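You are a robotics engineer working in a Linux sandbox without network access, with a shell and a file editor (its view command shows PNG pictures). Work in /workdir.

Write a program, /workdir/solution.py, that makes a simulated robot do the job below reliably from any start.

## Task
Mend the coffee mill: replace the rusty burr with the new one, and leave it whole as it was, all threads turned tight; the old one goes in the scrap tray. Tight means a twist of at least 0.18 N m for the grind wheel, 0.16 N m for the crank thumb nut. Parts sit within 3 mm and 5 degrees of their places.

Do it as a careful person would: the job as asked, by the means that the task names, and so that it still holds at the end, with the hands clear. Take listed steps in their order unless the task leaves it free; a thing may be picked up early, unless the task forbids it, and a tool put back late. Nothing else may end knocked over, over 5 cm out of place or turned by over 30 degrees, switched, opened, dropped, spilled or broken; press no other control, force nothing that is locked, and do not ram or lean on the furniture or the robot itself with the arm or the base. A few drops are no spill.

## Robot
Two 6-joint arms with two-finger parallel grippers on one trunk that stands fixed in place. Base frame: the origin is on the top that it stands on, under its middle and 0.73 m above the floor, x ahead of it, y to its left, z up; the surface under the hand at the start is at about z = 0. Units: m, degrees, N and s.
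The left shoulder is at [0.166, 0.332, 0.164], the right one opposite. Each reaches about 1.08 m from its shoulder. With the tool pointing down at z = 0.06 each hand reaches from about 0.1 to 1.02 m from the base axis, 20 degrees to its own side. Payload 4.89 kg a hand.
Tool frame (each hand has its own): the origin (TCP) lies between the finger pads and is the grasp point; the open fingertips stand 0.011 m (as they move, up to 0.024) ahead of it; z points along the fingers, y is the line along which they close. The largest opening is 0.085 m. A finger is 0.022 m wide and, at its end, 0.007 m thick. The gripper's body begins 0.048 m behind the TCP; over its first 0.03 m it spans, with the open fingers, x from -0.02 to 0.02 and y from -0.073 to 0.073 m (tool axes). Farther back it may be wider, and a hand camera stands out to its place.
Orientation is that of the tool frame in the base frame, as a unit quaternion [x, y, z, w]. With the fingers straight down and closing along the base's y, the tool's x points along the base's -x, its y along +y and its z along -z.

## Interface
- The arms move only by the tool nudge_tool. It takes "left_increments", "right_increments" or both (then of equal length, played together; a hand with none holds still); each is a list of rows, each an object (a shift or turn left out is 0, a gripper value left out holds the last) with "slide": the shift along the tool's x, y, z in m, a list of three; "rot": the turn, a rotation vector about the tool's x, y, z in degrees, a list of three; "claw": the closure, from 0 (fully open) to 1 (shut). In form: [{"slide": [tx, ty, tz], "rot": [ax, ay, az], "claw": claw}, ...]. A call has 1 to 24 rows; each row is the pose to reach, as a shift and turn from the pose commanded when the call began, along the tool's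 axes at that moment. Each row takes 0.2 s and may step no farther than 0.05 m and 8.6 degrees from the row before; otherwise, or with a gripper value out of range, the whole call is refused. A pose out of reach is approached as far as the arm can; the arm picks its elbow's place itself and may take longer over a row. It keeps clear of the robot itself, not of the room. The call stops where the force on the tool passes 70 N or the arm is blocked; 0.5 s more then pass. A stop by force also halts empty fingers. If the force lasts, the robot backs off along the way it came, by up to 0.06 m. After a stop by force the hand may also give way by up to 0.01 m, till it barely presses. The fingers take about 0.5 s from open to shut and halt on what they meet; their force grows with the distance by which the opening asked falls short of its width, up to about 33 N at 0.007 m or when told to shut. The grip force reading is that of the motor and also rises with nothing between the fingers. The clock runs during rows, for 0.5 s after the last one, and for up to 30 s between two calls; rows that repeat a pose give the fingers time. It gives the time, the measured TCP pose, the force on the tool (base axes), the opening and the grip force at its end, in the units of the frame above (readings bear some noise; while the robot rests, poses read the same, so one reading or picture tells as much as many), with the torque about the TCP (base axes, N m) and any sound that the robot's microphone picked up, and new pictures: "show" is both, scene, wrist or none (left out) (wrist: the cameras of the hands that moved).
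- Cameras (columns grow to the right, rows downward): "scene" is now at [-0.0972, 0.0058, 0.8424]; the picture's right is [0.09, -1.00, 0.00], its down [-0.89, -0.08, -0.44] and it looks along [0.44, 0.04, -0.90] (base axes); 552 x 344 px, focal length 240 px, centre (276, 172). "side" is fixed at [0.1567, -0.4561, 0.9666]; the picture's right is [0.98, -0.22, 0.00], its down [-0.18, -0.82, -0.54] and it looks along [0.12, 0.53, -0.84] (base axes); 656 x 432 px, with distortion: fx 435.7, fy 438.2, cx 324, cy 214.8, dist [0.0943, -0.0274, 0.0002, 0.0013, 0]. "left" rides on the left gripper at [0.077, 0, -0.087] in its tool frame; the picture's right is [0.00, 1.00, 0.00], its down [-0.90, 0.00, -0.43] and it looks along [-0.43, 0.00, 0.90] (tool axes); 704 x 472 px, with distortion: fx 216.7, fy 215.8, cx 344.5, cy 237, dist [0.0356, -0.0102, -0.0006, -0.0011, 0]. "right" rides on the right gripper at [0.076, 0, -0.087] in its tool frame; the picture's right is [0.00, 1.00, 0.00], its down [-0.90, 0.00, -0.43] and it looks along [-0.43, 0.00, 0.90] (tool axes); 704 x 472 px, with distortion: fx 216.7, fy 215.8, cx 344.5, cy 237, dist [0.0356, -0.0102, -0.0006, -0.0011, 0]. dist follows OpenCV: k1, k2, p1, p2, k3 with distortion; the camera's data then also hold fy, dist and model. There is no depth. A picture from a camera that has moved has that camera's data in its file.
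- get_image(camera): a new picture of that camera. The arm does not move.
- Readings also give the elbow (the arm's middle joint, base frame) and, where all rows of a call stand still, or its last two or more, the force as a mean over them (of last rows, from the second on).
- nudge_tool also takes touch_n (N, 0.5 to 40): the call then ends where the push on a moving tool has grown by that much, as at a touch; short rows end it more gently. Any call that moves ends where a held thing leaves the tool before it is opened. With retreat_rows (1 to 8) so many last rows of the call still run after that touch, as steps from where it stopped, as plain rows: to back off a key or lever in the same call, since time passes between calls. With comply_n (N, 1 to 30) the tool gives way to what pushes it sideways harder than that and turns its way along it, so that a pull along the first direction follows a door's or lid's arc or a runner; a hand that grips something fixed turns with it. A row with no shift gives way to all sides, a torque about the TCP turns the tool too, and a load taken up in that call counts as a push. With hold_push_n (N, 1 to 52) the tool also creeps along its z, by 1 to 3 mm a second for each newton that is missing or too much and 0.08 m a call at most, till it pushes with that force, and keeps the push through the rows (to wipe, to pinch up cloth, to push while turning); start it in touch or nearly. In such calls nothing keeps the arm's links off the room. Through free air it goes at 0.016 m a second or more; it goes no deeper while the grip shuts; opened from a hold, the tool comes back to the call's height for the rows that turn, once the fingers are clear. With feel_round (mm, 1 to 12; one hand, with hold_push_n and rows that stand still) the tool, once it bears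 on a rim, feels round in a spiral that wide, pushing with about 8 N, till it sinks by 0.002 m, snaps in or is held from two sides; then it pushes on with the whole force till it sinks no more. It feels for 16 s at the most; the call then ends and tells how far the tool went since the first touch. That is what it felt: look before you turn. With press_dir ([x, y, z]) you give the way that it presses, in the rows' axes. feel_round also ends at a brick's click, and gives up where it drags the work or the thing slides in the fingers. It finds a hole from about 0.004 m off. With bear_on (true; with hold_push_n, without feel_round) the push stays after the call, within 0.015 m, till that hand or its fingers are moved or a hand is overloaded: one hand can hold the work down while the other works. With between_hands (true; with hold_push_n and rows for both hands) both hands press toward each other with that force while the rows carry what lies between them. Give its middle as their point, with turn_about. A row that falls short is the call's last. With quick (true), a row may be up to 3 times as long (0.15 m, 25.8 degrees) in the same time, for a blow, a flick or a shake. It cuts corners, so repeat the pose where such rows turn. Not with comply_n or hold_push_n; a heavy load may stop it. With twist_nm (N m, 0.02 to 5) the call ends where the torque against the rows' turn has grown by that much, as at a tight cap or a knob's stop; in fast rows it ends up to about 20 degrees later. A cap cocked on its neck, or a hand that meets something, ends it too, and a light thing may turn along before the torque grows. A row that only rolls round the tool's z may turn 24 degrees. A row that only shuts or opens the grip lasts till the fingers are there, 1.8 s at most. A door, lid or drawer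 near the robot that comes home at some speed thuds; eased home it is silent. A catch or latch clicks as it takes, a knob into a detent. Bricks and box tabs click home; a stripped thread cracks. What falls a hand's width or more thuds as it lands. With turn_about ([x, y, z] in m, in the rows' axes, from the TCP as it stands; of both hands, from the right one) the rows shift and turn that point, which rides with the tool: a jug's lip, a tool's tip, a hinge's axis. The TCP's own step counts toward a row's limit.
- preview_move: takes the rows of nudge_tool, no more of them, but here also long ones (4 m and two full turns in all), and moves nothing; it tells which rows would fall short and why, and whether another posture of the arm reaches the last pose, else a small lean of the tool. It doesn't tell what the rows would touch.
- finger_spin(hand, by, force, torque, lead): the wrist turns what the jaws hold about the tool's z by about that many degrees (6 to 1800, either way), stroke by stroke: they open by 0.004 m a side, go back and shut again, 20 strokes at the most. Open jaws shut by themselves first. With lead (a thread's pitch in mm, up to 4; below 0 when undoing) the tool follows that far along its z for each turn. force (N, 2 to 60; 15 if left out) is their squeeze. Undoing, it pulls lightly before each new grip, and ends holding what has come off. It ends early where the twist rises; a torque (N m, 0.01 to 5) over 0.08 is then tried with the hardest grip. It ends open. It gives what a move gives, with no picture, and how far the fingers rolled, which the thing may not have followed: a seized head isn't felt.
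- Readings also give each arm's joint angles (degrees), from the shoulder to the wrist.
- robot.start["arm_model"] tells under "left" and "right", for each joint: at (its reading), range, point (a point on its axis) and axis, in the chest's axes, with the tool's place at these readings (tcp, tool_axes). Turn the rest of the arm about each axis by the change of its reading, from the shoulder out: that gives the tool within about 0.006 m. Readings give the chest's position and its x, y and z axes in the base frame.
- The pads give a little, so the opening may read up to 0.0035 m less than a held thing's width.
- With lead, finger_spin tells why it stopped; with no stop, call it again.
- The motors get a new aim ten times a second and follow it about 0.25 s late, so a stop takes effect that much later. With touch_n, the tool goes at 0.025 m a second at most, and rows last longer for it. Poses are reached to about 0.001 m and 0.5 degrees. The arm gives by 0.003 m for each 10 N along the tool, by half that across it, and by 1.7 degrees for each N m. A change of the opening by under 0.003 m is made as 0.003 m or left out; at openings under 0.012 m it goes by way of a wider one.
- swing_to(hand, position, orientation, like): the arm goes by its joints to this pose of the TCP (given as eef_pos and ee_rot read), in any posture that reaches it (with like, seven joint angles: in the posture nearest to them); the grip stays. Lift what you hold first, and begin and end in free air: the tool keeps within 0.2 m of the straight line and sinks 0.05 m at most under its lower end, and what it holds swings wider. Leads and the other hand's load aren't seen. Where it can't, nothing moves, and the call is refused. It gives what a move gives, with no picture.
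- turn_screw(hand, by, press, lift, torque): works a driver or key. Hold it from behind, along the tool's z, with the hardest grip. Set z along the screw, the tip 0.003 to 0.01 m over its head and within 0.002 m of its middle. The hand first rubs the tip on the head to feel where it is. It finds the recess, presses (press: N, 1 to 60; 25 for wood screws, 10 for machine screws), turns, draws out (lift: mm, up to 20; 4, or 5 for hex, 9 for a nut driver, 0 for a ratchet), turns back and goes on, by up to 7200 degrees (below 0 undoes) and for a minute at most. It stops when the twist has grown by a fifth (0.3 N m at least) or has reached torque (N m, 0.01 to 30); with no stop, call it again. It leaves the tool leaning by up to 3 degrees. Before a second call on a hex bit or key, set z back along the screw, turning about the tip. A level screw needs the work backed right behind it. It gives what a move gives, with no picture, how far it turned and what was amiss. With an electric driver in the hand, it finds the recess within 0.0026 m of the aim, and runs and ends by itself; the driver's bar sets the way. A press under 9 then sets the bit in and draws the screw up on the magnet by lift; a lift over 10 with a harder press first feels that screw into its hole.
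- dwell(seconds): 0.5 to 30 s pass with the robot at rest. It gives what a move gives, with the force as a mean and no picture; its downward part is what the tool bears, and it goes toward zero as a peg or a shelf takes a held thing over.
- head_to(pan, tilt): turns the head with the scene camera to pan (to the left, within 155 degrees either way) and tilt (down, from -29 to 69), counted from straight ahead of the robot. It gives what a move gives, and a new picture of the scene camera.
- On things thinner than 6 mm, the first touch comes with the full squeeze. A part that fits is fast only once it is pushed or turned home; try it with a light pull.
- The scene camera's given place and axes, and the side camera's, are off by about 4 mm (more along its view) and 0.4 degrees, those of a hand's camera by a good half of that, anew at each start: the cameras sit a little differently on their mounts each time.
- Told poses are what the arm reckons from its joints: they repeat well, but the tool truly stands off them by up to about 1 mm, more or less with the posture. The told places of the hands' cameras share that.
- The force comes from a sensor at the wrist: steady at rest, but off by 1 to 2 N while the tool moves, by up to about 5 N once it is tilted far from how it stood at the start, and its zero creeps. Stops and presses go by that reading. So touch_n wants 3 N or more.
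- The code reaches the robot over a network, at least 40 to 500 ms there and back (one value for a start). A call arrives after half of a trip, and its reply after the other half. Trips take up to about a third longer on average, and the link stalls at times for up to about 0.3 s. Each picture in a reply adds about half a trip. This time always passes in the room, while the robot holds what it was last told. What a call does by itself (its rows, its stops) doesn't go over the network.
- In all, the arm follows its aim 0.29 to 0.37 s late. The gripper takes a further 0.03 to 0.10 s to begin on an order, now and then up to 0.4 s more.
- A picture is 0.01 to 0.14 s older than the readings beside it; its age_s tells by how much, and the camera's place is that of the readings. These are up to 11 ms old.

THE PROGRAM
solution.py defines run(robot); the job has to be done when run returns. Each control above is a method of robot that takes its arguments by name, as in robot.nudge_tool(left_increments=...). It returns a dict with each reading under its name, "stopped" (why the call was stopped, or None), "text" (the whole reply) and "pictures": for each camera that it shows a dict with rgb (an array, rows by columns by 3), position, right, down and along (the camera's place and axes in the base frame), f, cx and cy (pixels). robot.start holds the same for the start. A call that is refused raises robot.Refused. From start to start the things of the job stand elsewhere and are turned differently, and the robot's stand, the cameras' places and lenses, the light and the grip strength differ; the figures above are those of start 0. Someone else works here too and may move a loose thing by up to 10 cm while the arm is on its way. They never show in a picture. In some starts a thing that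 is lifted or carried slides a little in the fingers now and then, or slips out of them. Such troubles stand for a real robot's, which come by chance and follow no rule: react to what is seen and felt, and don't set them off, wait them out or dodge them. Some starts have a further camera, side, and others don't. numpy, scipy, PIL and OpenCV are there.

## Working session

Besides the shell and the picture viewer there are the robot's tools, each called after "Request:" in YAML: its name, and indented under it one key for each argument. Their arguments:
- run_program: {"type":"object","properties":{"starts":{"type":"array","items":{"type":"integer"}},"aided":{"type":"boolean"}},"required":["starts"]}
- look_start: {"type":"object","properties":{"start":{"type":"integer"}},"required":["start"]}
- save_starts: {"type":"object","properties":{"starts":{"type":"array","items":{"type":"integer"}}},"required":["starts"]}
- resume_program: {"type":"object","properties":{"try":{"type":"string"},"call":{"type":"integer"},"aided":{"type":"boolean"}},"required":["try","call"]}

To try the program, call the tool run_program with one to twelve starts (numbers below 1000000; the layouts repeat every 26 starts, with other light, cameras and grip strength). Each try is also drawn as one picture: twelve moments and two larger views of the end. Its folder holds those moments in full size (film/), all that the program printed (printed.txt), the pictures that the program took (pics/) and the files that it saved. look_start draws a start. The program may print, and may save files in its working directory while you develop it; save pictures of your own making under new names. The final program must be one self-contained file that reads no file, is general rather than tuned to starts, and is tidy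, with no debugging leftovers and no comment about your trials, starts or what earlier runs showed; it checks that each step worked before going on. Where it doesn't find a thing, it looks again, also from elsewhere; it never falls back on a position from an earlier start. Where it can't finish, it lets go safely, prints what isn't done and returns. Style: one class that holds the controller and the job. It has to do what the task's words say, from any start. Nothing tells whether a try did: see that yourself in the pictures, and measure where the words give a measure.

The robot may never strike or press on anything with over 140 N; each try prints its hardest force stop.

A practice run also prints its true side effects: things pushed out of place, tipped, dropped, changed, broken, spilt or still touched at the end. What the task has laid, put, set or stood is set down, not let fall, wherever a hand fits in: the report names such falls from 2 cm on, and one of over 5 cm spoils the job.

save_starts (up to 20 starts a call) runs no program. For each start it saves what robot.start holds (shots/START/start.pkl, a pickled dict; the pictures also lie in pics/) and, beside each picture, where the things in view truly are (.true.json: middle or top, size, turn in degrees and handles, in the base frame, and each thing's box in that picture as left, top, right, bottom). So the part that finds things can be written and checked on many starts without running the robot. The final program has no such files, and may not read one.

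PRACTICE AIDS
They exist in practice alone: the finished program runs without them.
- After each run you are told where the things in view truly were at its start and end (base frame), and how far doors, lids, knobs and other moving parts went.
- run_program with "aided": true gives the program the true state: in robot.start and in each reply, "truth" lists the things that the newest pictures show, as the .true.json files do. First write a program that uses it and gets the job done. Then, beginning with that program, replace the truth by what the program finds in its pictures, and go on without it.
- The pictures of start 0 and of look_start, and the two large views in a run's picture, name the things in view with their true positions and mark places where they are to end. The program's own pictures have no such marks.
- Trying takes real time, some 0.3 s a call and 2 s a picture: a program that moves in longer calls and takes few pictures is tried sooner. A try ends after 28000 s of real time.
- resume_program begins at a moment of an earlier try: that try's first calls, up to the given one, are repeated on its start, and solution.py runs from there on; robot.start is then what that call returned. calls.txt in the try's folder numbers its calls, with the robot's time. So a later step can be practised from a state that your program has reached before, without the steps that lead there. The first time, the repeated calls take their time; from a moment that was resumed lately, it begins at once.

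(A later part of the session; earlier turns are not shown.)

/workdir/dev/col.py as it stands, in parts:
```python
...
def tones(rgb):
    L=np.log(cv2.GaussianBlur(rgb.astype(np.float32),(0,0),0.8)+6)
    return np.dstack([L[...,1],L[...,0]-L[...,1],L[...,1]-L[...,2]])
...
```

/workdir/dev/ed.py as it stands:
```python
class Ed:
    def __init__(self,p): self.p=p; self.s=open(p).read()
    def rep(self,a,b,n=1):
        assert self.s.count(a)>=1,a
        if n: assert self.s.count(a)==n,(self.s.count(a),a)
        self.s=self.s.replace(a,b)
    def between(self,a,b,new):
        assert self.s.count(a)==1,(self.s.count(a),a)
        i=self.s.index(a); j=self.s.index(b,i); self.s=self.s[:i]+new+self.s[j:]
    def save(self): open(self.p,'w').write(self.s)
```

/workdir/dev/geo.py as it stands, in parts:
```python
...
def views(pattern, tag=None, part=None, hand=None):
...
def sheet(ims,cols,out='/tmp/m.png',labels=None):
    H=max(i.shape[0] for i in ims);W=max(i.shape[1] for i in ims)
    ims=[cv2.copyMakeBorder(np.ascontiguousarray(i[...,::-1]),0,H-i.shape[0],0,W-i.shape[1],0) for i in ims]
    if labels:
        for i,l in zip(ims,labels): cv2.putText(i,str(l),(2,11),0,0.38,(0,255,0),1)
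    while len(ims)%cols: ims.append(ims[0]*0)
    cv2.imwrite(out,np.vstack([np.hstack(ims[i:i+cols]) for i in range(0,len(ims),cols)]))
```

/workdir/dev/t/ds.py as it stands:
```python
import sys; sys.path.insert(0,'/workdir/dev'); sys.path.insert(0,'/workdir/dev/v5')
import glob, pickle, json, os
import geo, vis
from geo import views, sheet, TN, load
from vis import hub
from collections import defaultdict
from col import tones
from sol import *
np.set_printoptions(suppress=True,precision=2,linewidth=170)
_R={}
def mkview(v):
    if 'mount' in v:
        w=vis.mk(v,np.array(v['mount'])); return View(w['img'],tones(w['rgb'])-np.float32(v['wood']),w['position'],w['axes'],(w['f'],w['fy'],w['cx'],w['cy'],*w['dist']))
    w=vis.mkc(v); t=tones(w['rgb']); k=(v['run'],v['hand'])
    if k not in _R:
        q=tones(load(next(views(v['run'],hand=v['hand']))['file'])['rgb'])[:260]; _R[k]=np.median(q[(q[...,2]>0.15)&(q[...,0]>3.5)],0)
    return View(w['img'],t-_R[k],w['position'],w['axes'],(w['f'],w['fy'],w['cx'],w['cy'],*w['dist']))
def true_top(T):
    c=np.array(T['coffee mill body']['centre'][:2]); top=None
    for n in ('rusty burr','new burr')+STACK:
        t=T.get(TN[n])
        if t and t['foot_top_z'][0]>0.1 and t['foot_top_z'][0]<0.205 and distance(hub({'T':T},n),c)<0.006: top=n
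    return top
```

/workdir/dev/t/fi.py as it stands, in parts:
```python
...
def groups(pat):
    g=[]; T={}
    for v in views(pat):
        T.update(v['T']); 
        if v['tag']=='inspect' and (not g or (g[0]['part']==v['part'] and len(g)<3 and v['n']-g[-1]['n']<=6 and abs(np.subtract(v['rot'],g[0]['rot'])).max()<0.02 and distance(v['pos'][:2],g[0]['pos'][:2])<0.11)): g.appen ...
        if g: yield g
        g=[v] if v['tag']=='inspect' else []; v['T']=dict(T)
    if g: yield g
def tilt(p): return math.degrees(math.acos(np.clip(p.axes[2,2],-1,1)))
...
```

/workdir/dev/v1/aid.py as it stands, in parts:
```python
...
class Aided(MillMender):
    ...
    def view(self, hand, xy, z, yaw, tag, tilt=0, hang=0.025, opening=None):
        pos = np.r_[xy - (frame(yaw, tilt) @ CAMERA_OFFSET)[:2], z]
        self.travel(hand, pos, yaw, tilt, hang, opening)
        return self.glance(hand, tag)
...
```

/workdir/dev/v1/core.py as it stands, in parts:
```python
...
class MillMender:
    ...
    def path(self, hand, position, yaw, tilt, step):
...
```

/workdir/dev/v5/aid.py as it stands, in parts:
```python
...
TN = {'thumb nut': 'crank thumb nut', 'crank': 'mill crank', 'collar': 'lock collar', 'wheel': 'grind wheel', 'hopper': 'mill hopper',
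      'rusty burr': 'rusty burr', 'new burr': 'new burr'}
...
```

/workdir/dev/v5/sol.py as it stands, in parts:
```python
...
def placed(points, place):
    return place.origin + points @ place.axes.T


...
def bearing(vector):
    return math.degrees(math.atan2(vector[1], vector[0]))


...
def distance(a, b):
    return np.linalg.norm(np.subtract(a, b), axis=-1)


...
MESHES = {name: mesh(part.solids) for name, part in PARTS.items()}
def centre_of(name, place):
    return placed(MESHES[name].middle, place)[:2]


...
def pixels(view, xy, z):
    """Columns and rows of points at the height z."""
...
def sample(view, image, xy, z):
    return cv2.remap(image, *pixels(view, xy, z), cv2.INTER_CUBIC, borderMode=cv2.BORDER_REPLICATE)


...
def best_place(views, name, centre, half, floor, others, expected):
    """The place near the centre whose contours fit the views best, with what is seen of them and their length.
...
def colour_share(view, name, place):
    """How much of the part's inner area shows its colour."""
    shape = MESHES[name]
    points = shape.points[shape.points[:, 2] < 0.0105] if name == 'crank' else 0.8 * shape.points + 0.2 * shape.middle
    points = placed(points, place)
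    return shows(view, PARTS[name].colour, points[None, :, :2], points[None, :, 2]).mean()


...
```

```bash
cd /workdir; python - <<'E'
import json,glob
def wrap(a,p=360): return (a+p/2)%p-p/2
for d in sorted(glob.glob('runs/0[23]*')):
    try: vs=[json.loads(l) for l in open(d+'/views.jsonl')]
    except Exception: continue
    out=[]
    for v in vs:
        if v['tag']!='measure_mill' or v['n']<250: continue
        T={t['name']:t for t in v['truth']}
        b=T.get('coffee mill body'); c=T.get('mill crank')
        if b and c and c['centre'][2]>0.195 and v['part'] in('crank','thumb nut'):
            k=T.get('lock collar')
            out.append('%s %.0f t%s col %s'%(v['part'][:5],wrap(c['yaw']-b['yaw']),c['tilt'],k and '%.0f'%wrap(k['yaw']-b['yaw'],90)))
    if out: print(d[5:],out[-2:])
E
grep -n "^40[0-9] \|^39[0-9] \|^37[0-9] \|^38[0-2] " runs/037_start146/calls.log | cut -c1-330
```

```text
021_start104 ['crank 0 t4 col -1', 'thumb -3 t0 col None']
021_start106 ['crank 0 t4 col 0', 'thumb -3 t0 col -2']
021_start117 ['crank 0 t4 col 1', 'thumb -4 t0 col -2']
021_start125 ['crank 0 t4 col 0', 'thumb -3 t0 col -3']
026_start130 ['crank 0 t4 col 3', 'thumb -3 t0 col 1']
026_start131 ['crank 0 t3 col 0', 'thumb -2 t0 col -1']
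027_start130 ['crank 0 t5 col -1', 'thumb -3 t0 col -2']
027_start132 ['crank 0 t4 col 0', 'thumb -3 t0 col -2']
028_start133 ['thumb 0 t4 col 2', 'thumb -3 t0 col 0']
028_start134 ['crank 0 t4 col 1', 'thumb -2 t0 col -1']
028_start135 ['crank 0 t4 col 0', 'thumb -3 t0 col -2']
028_start136 ['crank 0 t4 col 0', 'thumb -3 t0 col -2']
028_start137 ['crank 0 t4 col 1', 'thumb -4 t0 col -2']
028_start140 ['crank 90 t4 col 0', 'thumb 87 t0 col -2']
028_start141 ['crank 0 t4 col -1', 'thumb -2 t0 col -2']
029_start135 ['thumb 0 t4 col 0', 'crank 0 t4 col 0']
029_start141 ['thumb 0 t4 col 0', 'crank 0 t4 col 0']
031_start132 ['crank 0 t4 col 0', 'thumb 0 t4 col 0']
031_start141 ['crank 0 t4 col -1', 'thumb -3 t0 col -3']
036_start143 ['crank 0 t4 col 0', 'thumb -4 t0 col -3']
037_start138 ['crank 0 t4 col 0', 'thumb -3 t0 col -2']
037_start142 ['crank 0 t4 col 0', 'thumb -5 t0 col None']
037_start144 ['crank 0 t3 col 0', 'thumb -2 t0 col -2']
037_start145 ['crank 0 t4 col 0', 'thumb -3 t0 col -3']
037_start147 ['crank 0 t4 col 0', 'thumb -3 t0 col -2']
318:370 t702 hopper jaws<take<pick_up r [0.443 -0.4488 0.0715] F[-0.6 -0.3 1.3] M[-0.01 -0.01 0] w22.1 j -25 -3 4 
319:371 t704 hopper pick_up<install r [0.4421 -0.4483 0.1014] F[0.3 -0.3 -1.6] M[0.04 0.05 -0.03] w22.1 j -25 -6 4 
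320:372 t705 hopper travel<fit<install r [0.4432 -0.4483 0.1165] F[0.3 0.5 -1.8] M[-0.07 0.02 -0.02] w22.1 j -25 -8 4 
321:373 t708 hopper travel<fit<install r [0.3538 -0.1905 0.1966] F[0.8 -0.4 -1.7] M[0.06 0.09 -0.02] w22.1 j 17 -17 39 
322:374 t710 hopper travel<fit<install r [0.2869 -0.1294 0.2972] F[0.8 -0.6 0.2] M[0.09 0.12 -0.02] w47.6 j 31 -20 51 heard: thud
323:375 t712 hopper jaws<travel<fit r [0.2872 -0.1296 0.297] F[0.8 -0.9 0.3] M[0.13 0.11 -0.02] w0.0 j 31 -20 51 
325:376 t713 hopper jaws<let_go<fit r [0.2872 -0.1296 0.2969] F[0.8 -0.8 0.4] M[0.12 0.1 -0.02] w34.7 j 31 -20 51 
326:377 t715 hopper let_go<fit<install r [0.2869 -0.1296 0.3267] F[0.1 -0.2 0.1] M[0.02 -0.01 -0.02] w34.7 j 31 -20 51 
327:378 t718 hopper travel<measure_mill<install r [0.3042 -0.0485 0.2659] F[-0.1 -0.2 0.6] M[0.04 -0.03 0.01] w59.8 j 39 -8 -18 
328:379 t719 hopper travel<measure_mill<install r [0.3039 -0.0485 0.2601] F[0 -0.1 0.5] M[0 0 0.01] w59.8 j 39 -8 -18 
330:381 t721 hopper travel<view_mill<measure_mill r [0.3041 -0.0483 0.2603] F[0.4 -0.2 0.9] M[0.02 0.05 0] w59.8 j 39 -8 -18 
335:391 t734 hopper travel<inspect<find r [0.6473 -0.3249 0.2532] F[-0.3 -0.1 -0.6] M[0.01 -0.05 -0.02] w59.8 j -4 13 41 
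336:392 t737 hopper travel<inspect<find r [0.5989 -0.3752 0.113] F[0.4 -0.3 0.5] M[0.05 0.05 -0.01] w59.8 j -10 14 35 
337:395 t742 hopper travel<look_down<inspect r [0.616 -0.3629 0.1129] F[-0.4 -0.3 0.2] M[0.05 -0.07 -0.01] w59.8 j -8 16 83 
338:398 t745 hopper travel<inspect<find r [0.5458 -0.3612 0.1128] F[0.3 -0.1 0.3] M[0.03 0.03 0] w59.8 j -9 7 82 
341:401 t753 hopper travel<take<pick_up r [0.6691 -0.3829 0.2568] F[-0.5 -0.3 -0.9] M[0.02 -0.07 0.02] w72.8 j -14 6 -31 
342:402 t757 hopper travel<take<pick_up r [0.6146 -0.3026 0.0717] F[1.7 0.6 -0.9] M[-0.03 0.19 0.13] w72.8 j -16 21 -108 
343:403 t758 hopper travel<take<pick_up r [0.6147 -0.3024 0.0608] F[1.8 1.3 -0.2] M[-0.19 0.2 0.15] w72.8 j -16 22 -108 
344:404 t760 hopper take<pick_up<install r [0.6158 -0.2901 0.0432] F[1.7 0.9 -0.2] M[-0.13 0.19 0.16] w72.8 j -15 24 -106 
345:405 t762 hopper jaws<take<pick_up r [0.625 -0.292 0.0661] F[2.6 0.6 3.3] M[-0.32 0.29 0.22] w64.9 j -16 22 -107 stopped in row 1 (right hand): the force on the tool passed its limit at 567 N (the readings are from after the stop); the commanded pose is now the measured one
346:406 t763 hopper jaws<let_go<take r [0.6259 -0.2921 0.0686] F[1.1 1 -0.4] M[-0.13 0.13 0.08] w71.1 j -16 22 -107 
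347:407 t765 hopper let_go<take<pick_up r [0.624 -0.3107 0.0919] F[1.7 1.7 -0.6] M[-0.2 0.21 0.13] w71.1 j -18 20 -109 
349:409 t772 hopper travel<look_down<inspect r [0.6817 -0.4189 0.3103] F[-0.3 -0.7 0.4] M[0.1 0 0.04] w60.5 j -12 9 0 
```

View /workdir/runs/037_start146/film.png

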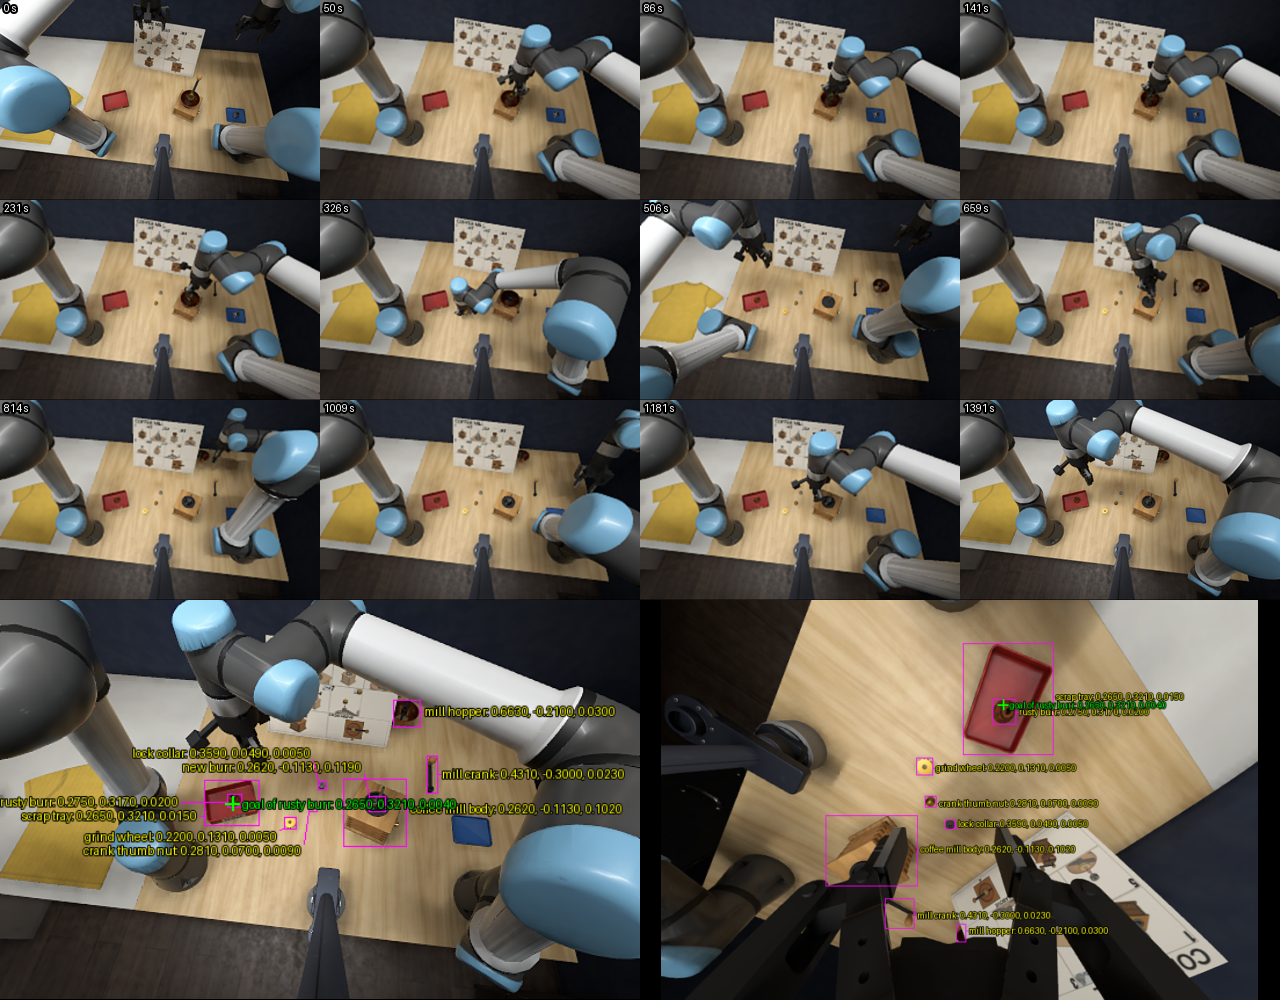

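```bash
cd /workdir; grep "inspect new burr" runs/037_start138/calls.log | cut -c1-200 | head -14; grep -c "inspect new burr" runs/037_start138/calls.log; grep "inspect new burr" runs/037_start138/calls.log | grep " 0.102 " | cut -c1-220; echo; grep "inspect new burr" runs/037_start147/calls.log runs/037_start146/calls.log runs/037_start144/calls.log | cut -c1-200; python dev/t/fi.py high '037_start138' '037_start147' '037_start146'
```

```text
# inspect new burr [ 0.26  -0.366] 0.004 share 0.76/0 c0.66 c0.83 c0.85 -> [ 0.259 -0.367]
# inspect new burr [ 0.262 -0.   ] 0.000 share 0.15/111 c1.00 c1.00 c1.00 -> None
# inspect new burr [-0.062 -0.16 ] 0.000 share 0.25/111 c1.00 c1.00 c1.00 -> None
# inspect new burr [-0.062 -0.238] 0.000 share 0.21/111 c1.00 c1.00 c1.00 -> None
# inspect new burr [-0.062 -0.3  ] 0.000 share 0.21/111 c1.00 c0.96 c1.00 -> None
# inspect new burr [0.247 0.088] 0.102 share 0.34/102 0.35/102 0.20/99 0.43/115 0.27/116 c1.00 c1.00 c1.00 -> None
# inspect new burr [0.289 0.005] 0.000 share 0.29/131 c0.53 c0.51 c0.45 -> None
# inspect new burr [0.527 0.047] 0.000 share 0.30/111 c0.53 c0.66 c0.45 -> None
# inspect new burr [-0.063 -0.135] 0.000 share  -> None
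# inspect new burr [ 0.522 -0.122] 0.000 share 0.27/101 c0.47 c0.39 c0.63 -> None
# inspect new burr [ 0.516 -0.272] 0.000 share 0.20/104 c1.00 c1.00 c1.00 -> None
# inspect new burr [ 0.18  -0.013] 0.000 share 0.09/111 c0.36 c0.83 c1.00 -> None
# inspect new burr [ 0.346 -0.012] 0.000 share 0.20/114 c1.00 c1.00 c0.98 -> None
# inspect new burr [ 0.048 -0.066] 0.000 share 0.19/111 c1.00 c1.00 -> None
28
# inspect new burr [0.247 0.088] 0.102 share 0.34/102 0.35/102 0.20/99 0.43/115 0.27/116 c1.00 c1.00 c1.00 -> None
# inspect new burr [0.247 0.088] 0.102 share 0.69/1 0.33/1 0.26/106 0.20/105 0.25/138 c0.96 c1.00 c0.93 0.74/0 c0.98 c1.00 c0.97 -> [0.257 0.026]

runs/037_start147/calls.log:# inspect new burr [ 0.242 -0.408] 0.004 share 0.79/0 c0.87 c0.86 c0.95 -> [ 0.232 -0.412]
runs/037_start147/calls.log:# inspect new burr [ 0.477 -0.257] 0.000 share 0.13/111 c1.00 c1.00 c1.00 -> None
runs/037_start147/calls.log:# inspect new burr [ 0.641 -0.321] 0.000 share 0.20/111 c1.00 c1.00 -> None
runs/037_start147/calls.log:# inspect new burr [ 0.279 -0.18 ] 0.102 share 0.66/1 0.66/1 0.37/98 0.30/100 0.26/122 c0.96 c0.96 c1.00 0.68/0 c0.96 c0.96 c1.00 -> [ 0.296 -0.234]
runs/037_start146/calls.log:# inspect new burr [ 0.255 -0.417] 0.004 share 0.77/0 c0.61 c0.80 c0.60 -> [ 0.254 -0.411]
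runs/037_start146/calls.log:# inspect new burr [ 0.307 -0.284] 0.000 share 0.68/0 c0.97 c1.00 c1.00 -> [ 0.306 -0.282]
runs/037_start146/calls.log:# inspect new burr [ 0.5   -0.132] 0.000 share 0.12/111 c1.00 c1.00 c1.00 -> None
runs/037_start146/calls.log:# inspect new burr [ 0.262 -0.113] 0.102 share 0.67/1 0.68/1 0.20/84 0.31/101 0.29/120 c0.91 c0.91 c1.00 0.67/1 c0.97 c0.89 c1.00 -> [ 0.288 -0.165]
runs/037_start144/calls.log:# inspect new burr [ 0.224 -0.253] 0.004 share 0.74/0 c0.69 c0.79 c0.90 -> [ 0.226 -0.252]
runs/037_start144/calls.log:# inspect new burr [ 0.196 -0.002] 0.000 share 0.13/111 c1.00 c1.00 c1.00 -> None
runs/037_start144/calls.log:# inspect new burr [0.279 0.189] 0.102 share 0.26/107 0.32/3 0.19/109 0.25/117 0.25/141 c1.00 c1.00 c1.00 -> None
runs/037_start144/calls.log:# inspect new burr [0.507 0.361] 0.000 share 0.09/111 c1.00 c1.00 -> None
runs/037_start144/calls.log:# inspect new burr [ 0.173 -0.006] 0.000 share 0.38/111 c1.00 c0.97 c1.00 -> [0.185 0.003]
runs/037_start144/calls.log:# inspect new burr [ 0.19 -0.11] 0.000 share 0.64/0 c1.00 c0.97 c1.00 -> [ 0.193 -0.107]
start138 285 new burr err [0.1 0.8 0.8] tilt 1/0 share 0.51 col 1.00 9.6s ['0.22', '-0.12', '-1.10', '-12.11', '-102.75']
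start138 360 new burr err [ 4.3 76.5 -9.1] tilt 144/0 share 0.42 col 1.00 9.5s ['-0.34', '-0.00', '-0.10', '-0.28', '-0.34']Traceback (most recent call last):
  File "/workdir/dev/t/fi.py", line 29, in <module>
    if high: fits=[best_place(ws,name,xy,0.08,f,np.array([[*b[:2],0.015*(name!='hopper'),1]]),np.zeros(3)) for f in (0.102,0.12,0.14,0.158,0.175)]
                   ~~~~~~~~~~^^^^^^^^^^^^^^^^^^^^^^^^^^^^^^^^^^^^^^^^^^^^^^^^^^^^^^^^^^^^^^^^^^^^^^^^^^^^^
  File "/workdir/dev/v5/sol.py", line 531, in best_place
    free = free_fit(sights, name, place)
  File "/workdir/dev/v5/sol.py", line 509, in free_fit
    x = minimize(lambda x: -np.divide(*agreement(soft, name, moved(x))), x, method='Nelder-Mead',
        ~~~~~~~~^^^^^^^^^^^^^^^^^^^^^^^^^^^^^^^^^^^^^^^^^^^^^^^^^^^^^^^^^^^^^^^^^^^^^^^^^^^^^^^^^
                 options={'initial_simplex': np.r_[[x], x + (0.5 + blur) * scales], 'maxfev': 250}).x
                 ^^^^^^^^^^^^^^^^^^^^^^^^^^^^^^^^^^^^^^^^^^^^^^^^^^^^^^^^^^^^^^^^^^^^^^^^^^^^^^^^^^
    res = _minimize_neldermead(fun, x0, args, callback, bounds=bounds,
                               **options)
    fsim[k] = func(sim[k])
              ~~~~^^^^^^^^
    fx = function(np.copy(x), *(wrapper_args + args))
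  File "/workdir/dev/v5/sol.py", line 509, in <lambda>
    x = minimize(lambda x: -np.divide(*agreement(soft, name, moved(x))), x, method='Nelder-Mead',
                                       ~~~~~~~~~^^^^^^^^^^^^^^^^^^^^^^
  File "/workdir/dev/v5/sol.py", line 473, in agreement
    edges = cv2.remap(sight.edges, cells[None, :, ::-1].astype(np.float32), None, cv2.INTER_LINEAR)[0]
            ~~~~~~~~~^^^^^^^^^^^^^^^^^^^^^^^^^^^^^^^^^^^^^^^^^^^^^^^^^^^^^^^^^^^^^^^^^^^^^^^^^^^^^^
cv2.error: OpenCV(4.12.0) /io/opencv/modules/imgproc/src/imgwarp.cpp:1703: error: (-215:Assertion failed) !_map1.empty() in function 'remap'
```

```bash
cd /workdir; cat > dev/t/g1.py <<'E'
import sys; sys.path.insert(0,'/workdir/dev/t')
from fi import *
# usage: run part first_call_numbers...
ims=[];lab=[]
for spec in sys.argv[1:]:
    run,n=spec.split(':'); n=int(n)
    for g in groups(run):
        if g[0]['n']<=n<=g[-1]['n']+1:
            for v in g:
                w=mkview(v); im=np.clip(w.rgb,0,255).astype(np.uint8)[:300,100:600].copy(); t=v['T'].get(TN[v['part']])
                c,r=pixels(w,np.array([t['centre'][:2]]),t['centre'][2]); cv2.circle(im,(int(c[0])-100,int(r[0])),30,(0,255,0),1)
                ims.append(im); lab.append('%s %d %s'%(run[-3:],v['n'],t['centre']))
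            while len(ims)%3: ims.append(ims[0]*0); lab.append('')
sheet(ims,3,'/tmp/a.png',lab)
E
grep -B8 "inspect new burr \[0.247 0.088\]" runs/037_start138/calls.log | grep -o "^[0-9]* " | tr -d '\n'; echo;  grep -B4 "inspect new burr \[ 0.196 -0.002\]\|inspect new burr \[ 0.173 -0.006\]" runs/037_start144/calls.log | cut -c1-120
```

```text
353 354 355 356 358 359 362 365 732 735 738 741 742 745 748 
327 t537 new burr travel<look_down<inspect r [0.2196 0.0712 0.1083] F[-0.4 0.7 0.5] M[-0.1 -0.04 0.02] w60.1 j 57 11 -15
328 t538 new burr travel<look_down<inspect r [0.2197 0.0713 0.0986] F[-0.5 0.3 0.5] M[-0.06 -0.07 0.02] w60.1 j 57 12 -1
331 t539 new burr travel<inspect<find r [0.1529 0.0931 0.0983] F[-0.4 0.5 0.2] M[-0.06 -0.06 0] w60.1 j 65 13 -7 
334 t541 new burr travel<inspect<find r [0.2867 0.0495 0.0983] F[0.1 0.8 0.6] M[-0.13 0.02 0.01] w60.1 j 49 13 -23 
# inspect new burr [ 0.196 -0.002] 0.000 share 0.13/111 c1.00 c1.00 c1.00 -> None
--
365 t590 new burr travel<look_down<inspect r [0.1934 0.0683 0.1075] F[0.2 0.4 -0.1] M[-0.05 0.04 0.01] w60.1 j 59 10 -15
366 t590 new burr travel<look_down<inspect r [0.1933 0.0682 0.0985] F[0.8 0.8 0.7] M[-0.12 0.12 0.01] w60.1 j 59 11 -15 
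369 t592 new burr travel<inspect<find r [0.1263 0.0866 0.0979] F[0.1 0.2 0.4] M[-0.02 0.02 0] w60.1 j 67 11 -7 
372 t594 new burr travel<inspect<find r [0.2614 0.0495 0.0977] F[-0.3 0.9 -0.2] M[-0.14 -0.04 0.01] w60.1 j 52 11 -23 
# inspect new burr [ 0.173 -0.006] 0.000 share 0.38/111 c1.00 c0.97 c1.00 -> [0.185 0.003]
```

```bash
cd /workdir; python dev/t/g1.py 037_start138:363 037_start138:736 037_start144:332 037_start144:370
```

```text
(no output)
```

View /tmp/a.png

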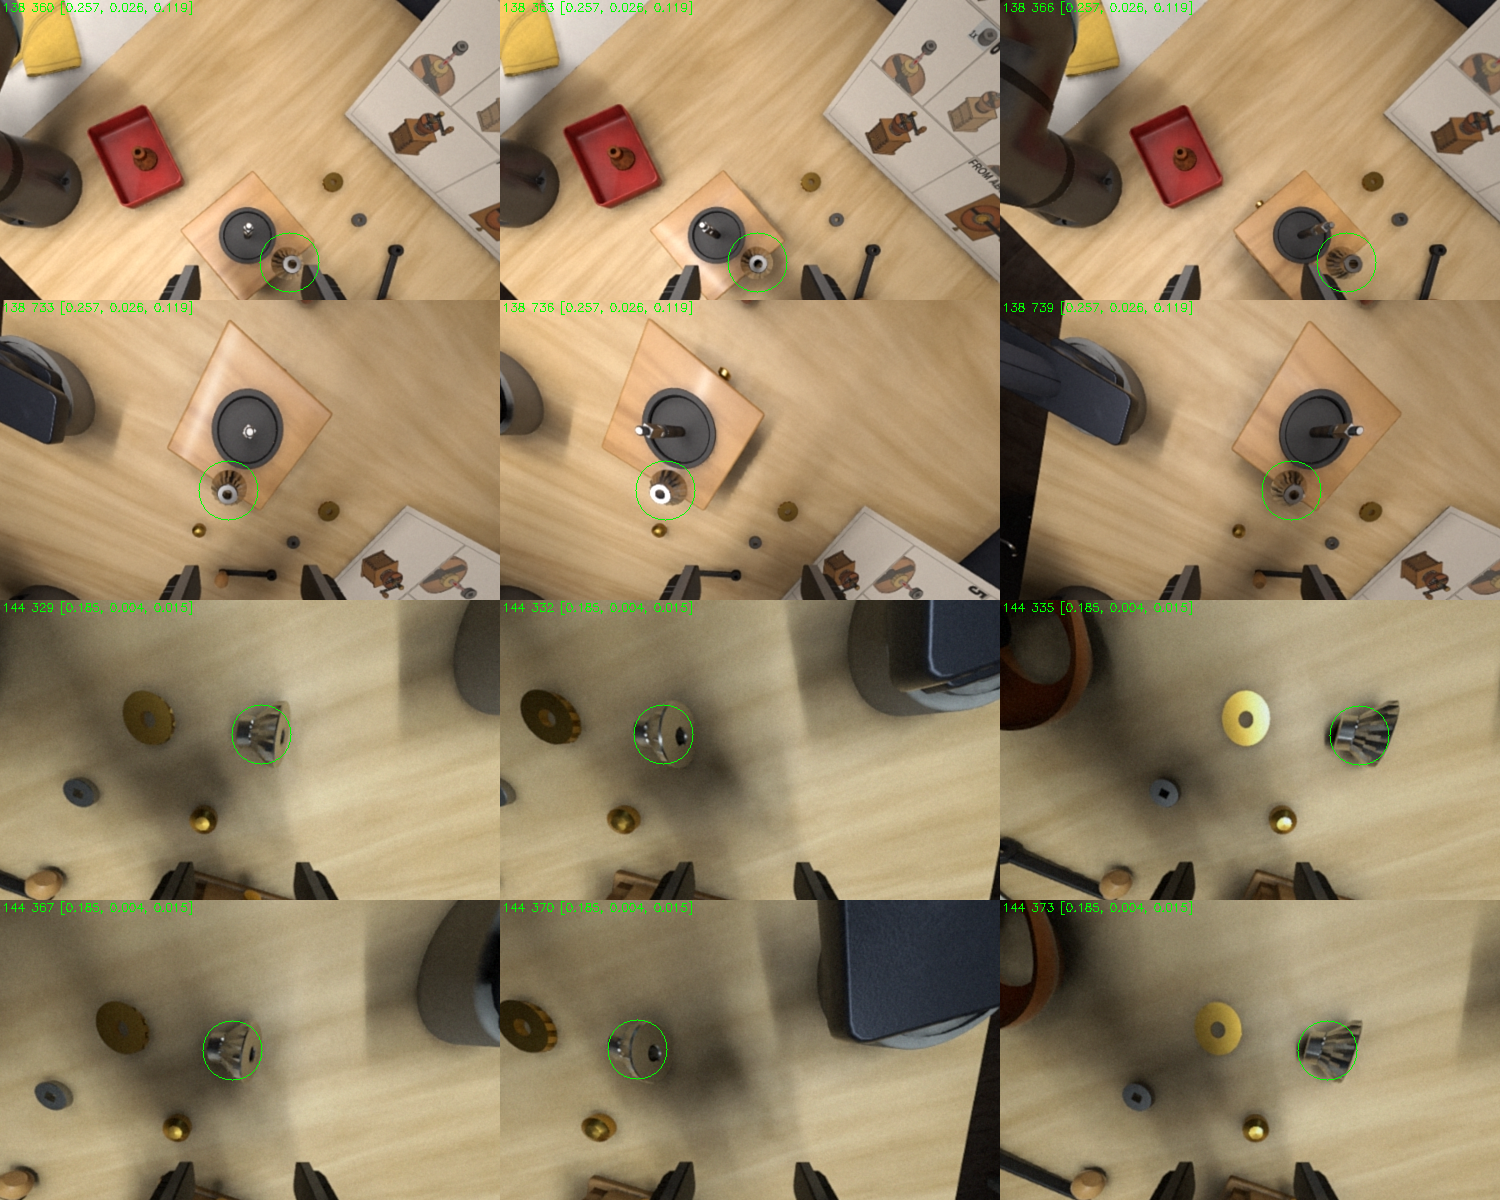

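```bash
cd /workdir; python - <<'E'
import sys; sys.path.insert(0,'/workdir/dev')
from ed import Ed
e=Ed('/workdir/dev/v5/sol.py')
e.rep("""        edges = cv2.remap(sight.edges, cells[None, :, ::-1].astype(np.float32), None, cv2.INTER_LINEAR)[0]
""","""        if not len(cells):
            return 0.0, 1.0
        edges = cv2.remap(sight.edges, cells[None, :, ::-1].astype(np.float32), None, cv2.INTER_LINEAR)[0]
""")
e.save()
E
cat > dev/t/tx.py <<'E'
import sys; sys.path.insert(0,'/workdir/dev/t')
from fi import *
from multiprocessing import Pool
def tex(view,name,place):
    shape=MESHES[name]; pts=placed(0.8*shape.points+0.2*shape.middle,place)
    g=view.tones[...,0]; loc=np.abs(g-cv2.GaussianBlur(g,(0,0),3))
    loc=cv2.GaussianBlur(loc,(0,0),1.5)
    return np.mean(sample(view,loc,pts[None,:,:2],pts[None,:,2])>0.04)
def job(g):
    name=g[0]['part']; t=g[0]['T'].get(TN[name]); ws=[mkview(v) for v in g]; xy=ws[0].origin[:2]
    tilt0=math.degrees(math.asin(np.clip(Rotation.from_quat(g[0]['rot']).as_matrix()[2,0],-1,1)))
    if abs(tilt0)>10: return
    p,(seen,length)=best_place(ws,name,xy,0.041,0.0,np.zeros((0,4)),np.zeros(3))
    err=distance(centre_of(name,p),t['centre'][:2])*1000
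    return (g[0]['run'][-8:],g[0]['n'],'near %.0f err %.0f'%(distance(xy,t['centre'][:2])*1000,err),'tilt %.0f/%s'%(tilt(p),t['tilt']),'share %.2f col %.2f tex %.2f'%(seen/length,np.median([colour_share(w,name,p) for w in ws]),np.median([tex(w,name,p) for w in ws])))
if __name__=='__main__':
    gs=[g for pat in sys.argv[1:] for g in groups(pat) if g[0]['part']=='new burr' and len(g)>1 and g[0]['pos'][2]<0.2]
    with Pool(4) as P:
        for r in P.map(job,gs):
            if r and not r[3].endswith('/0') or r and 'tilt 0' not in r[3]: print(*r)
E
nproc; python dev/t/tx.py '03[2-7]*' | sort -k6,6n | cut -c1-100
```

```text
2
start142 274 near 5 err 0 tilt 2/0 share 0.82 col 0.80 tex 0.96
start138 255 near 1 err 1 tilt 1/0 share 0.77 col 0.84 tex 0.95
start142 307 near 12 err 1 tilt 125/128 share 0.43 col 0.90 tex 0.77
start144 299 near 2 err 1 tilt 2/0 share 0.78 col 0.80 tex 0.94
start144 329 near 12 err 1 tilt 111/111 share 0.31 col 1.00 tex 0.91
start144 367 near 15 err 1 tilt 111/111 share 0.34 col 1.00 tex 0.85
start145 346 near 6 err 1 tilt 111/111 share 0.42 col 1.00 tex 0.87
start146 248 near 5 err 1 tilt 1/0 share 0.77 col 0.62 tex 0.90
start138 375 near 37 err 20 tilt 111/0 share 0.18 col 0.11 tex 0.65
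start138 285 near 29 err 35 tilt 111/0 share 0.13 col 0.56 tex 0.56
start138 592 near 113 err 46 tilt 104/0 share 0.33 col 1.00 tex 0.07
start138 465 near 85 err 61 tilt 111/0 share 0.10 col 0.87 tex 0.44
start138 481 near 99 err 65 tilt 115/0 share 0.21 col 0.99 tex 0.19
start138 710 near 331 err 344 tilt 111/0 share 0.26 col 0.79 tex 0.39
start138 682 near 353 err 346 tilt 111/0 share 0.28 col 0.79 tex 0.41
start138 623 near 358 err 347 tilt 111/0 share 0.28 col 0.74 tex 0.45
start138 673 near 327 err 347 tilt 106/0 share 0.48 col 0.57 tex 0.70
start138 614 near 345 err 357 tilt 107/0 share 0.46 col 0.82 tex 0.74
start138 639 near 371 err 365 tilt 99/0 share 0.37 col 0.82 tex 0.33
start138 656 near 386 err 386 tilt 100/0 share 0.47 col 1.00 tex 0.34
start138 700 near 416 err 405 tilt 101/0 share 0.40 col 0.73 tex 0.43
start138 691 near 439 err 411 tilt 107/0 share 0.40 col 0.71 tex 0.49
start138 720 near 665 err 691 tilt 105/0 share 0.34 col 0.97 tex 0.98
```

```bash
cd /workdir; cat > dev/t/d1.py <<'E'
import sys; sys.path.insert(0,'/workdir/dev/t')
from fi import *
for g in groups('037_start144'):
    if g[0]['n'] in (329,367):
        ws=[mkview(v) for v in g]; t=g[0]['T']['new burr']
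        for xy in ([0.196,-0.002],[0.173,-0.006],[0.185,0.004],[0.1855,0.0045]):
            p,(s,l)=best_place(ws,'new burr',np.array(xy),0.041,0.0,np.zeros((0,4)),np.zeros(3))
            print(g[0]['n'],xy,centre_of('new burr',p),round(tilt(p)),round(bearing(p.axes[:,2])),'%.2f'%(s/l))
E
python dev/t/d1.py; grep -n "found\|LOST\|set_down " runs/037_start144/calls.log | grep "#" | cut -c1-140 | head -30; cat dev/t/sc.py
```

```text
329 [0.196, -0.002] [0.18 0.01] 111 -22 0.14
329 [0.173, -0.006] [0.19 0.  ] 111 -22 0.36
329 [0.185, 0.004] [0.18 0.  ] 111 -22 0.35
329 [0.1855, 0.0045] [0.18 0.  ] 111 -22 0.40
367 [0.196, -0.002] [0.18 0.01] 111 -22 0.24
367 [0.173, -0.006] [0.19 0.  ] 111 -29 0.33
367 [0.185, 0.004] [0.18 0.  ] 111 -29 0.36
367 [0.1855, 0.0045] [0.18 0.  ] 111 -29 0.38
57:# set_down thumb nut [230   0  46  51   0   0] tilt 0
62:# LOST thumb nut at [0.244 0.047 0.071] in ['set_down', 'lay_aside']
73:# found thumb nut at [0.24  0.059] err [-0.1 -1.3] yaw 0.0 floor 0.000/0.000 tilt 0/0 calls 13
84:# set_down crank [410 -12  46  35   0   0] tilt 0
88:# LOST crank at [0.317 0.15  0.232] in ['set_down', 'lay_aside']
106:# found crank at [0.459 0.035] err [ 0.8 -0.3] yaw 0.0 floor 0.000/-0.008 tilt 75/75 calls 23
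116:# set_down collar [340   0  46  41   0   0] tilt 0
158:# set_down wheel [260 -30  45  45   0   0] tilt 0
179:# set_down hopper [ 370 -110   91   27    0    0] tilt 0
219:# LOST rusty burr at [0.333 0.248 0.234] in ['scrap_rusty_burr']
236:# found rusty burr at [0.409 0.36 ] err [0.1 1.3] yaw 0.0 floor 0.000/0.000 tilt 0/0 calls 22
245:# set_down rusty burr [263 456  67  10   0  30] tilt 0
257:# found rusty burr at [0.254 0.454] err [-0.8  0.3] yaw 0.0 floor 0.004/0.004 tilt 0/0 calls 10
269:# found new burr at [ 0.226 -0.252] err [ 1.3 -0.4] yaw 0.0 floor 0.004/0.004 tilt 0/0 calls 10
279:# LOST new burr at [0.286 0.183 0.276] in ['fit', 'install']
316:# found new burr at [0.185 0.003] err [-0.4 -0.7] yaw 0.0 floor 0.000/-0.017 tilt 111/111 calls 51
323:# set_down new burr [ 196 -104   68   44    0   65] tilt 31
339:# found new burr at [ 0.193 -0.107] err [0.  0.3] yaw 0.0 floor 0.000/0.000 tilt 0/0 calls 10
365:# found hopper at [ 0.371 -0.11 ] err [0.4 0. ] yaw 0.2 floor 0.000/0.000 tilt 0/0 calls 10
392:# found wheel at [ 0.26  -0.031] err [0.8 0.3] yaw 0.0 floor 0.000/0.000 tilt 0/0 calls 10
450:# found collar at [ 0.341 -0.   ] err [ 0.6 -0.4] yaw 0.2 floor 0.000/0.000 tilt 0/0 calls 13
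476:# found crank at [0.459 0.035] err [ 0.8 -0.3] yaw 0.0 floor 0.000/-0.008 tilt 75/75 calls 8
484:# set_down crank [347 -29  62  78   0  50] tilt 0
497:# found crank at [ 0.391 -0.054] err [ 0.1 -0.8] yaw 0.1 floor 0.000/0.000 tilt 0/0 calls 10
528:# found thumb nut at [0.252 0.052] err [ 0.4 -1.5] yaw 0.0 floor 0.000/0.000 tilt 0/0 calls 13
import glob,re,sys,numpy as np
from collections import defaultdict
T=defaultdict(list);F=defaultdict(list)
for f in sorted(glob.glob('runs/*/calls.log')):
    L=[l for l in open(f) if l.startswith('# ')]
    for i,l in enumerate(L):
        m=re.match(r'# inspect (.*?) \[.*?\] (\S+) share (.*) -> (.*)',l)
        if not m: continue
        g=re.findall(r'(\d\.\d+)/(\d+)((?: c\d\.\d+)*)',m[3])
        if not g: continue
        true=False
        if m[4]!='None' and i+1<len(L):
            e=re.match(r'# found .* err \[\s*(\S+)\s+(\S+?)\s*\]',L[i+1]); true=bool(e) and np.hypot(float(e[1]),float(e[2]))<12
        for s,t,c in g:
            c=[float(x) for x in re.findall(r'c(\S+)',c)]
            if c: (T if true else F)[m[1],t].append((float(s),float(np.median(c)),f[5:17]))
for n,D in (('true',T),('false/none',F)):
    print(n)
    for k,v in sorted(D.items()):
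        v=sorted(v,key=lambda x:(x[0]+.5*x[1])*(1 if n=='true' else -1))
        print(k,len(v),' '.join('%.2f+c%.2f=%.2f'%(s,c,s+.5*c) for s,c,_ in v[:5]))
```

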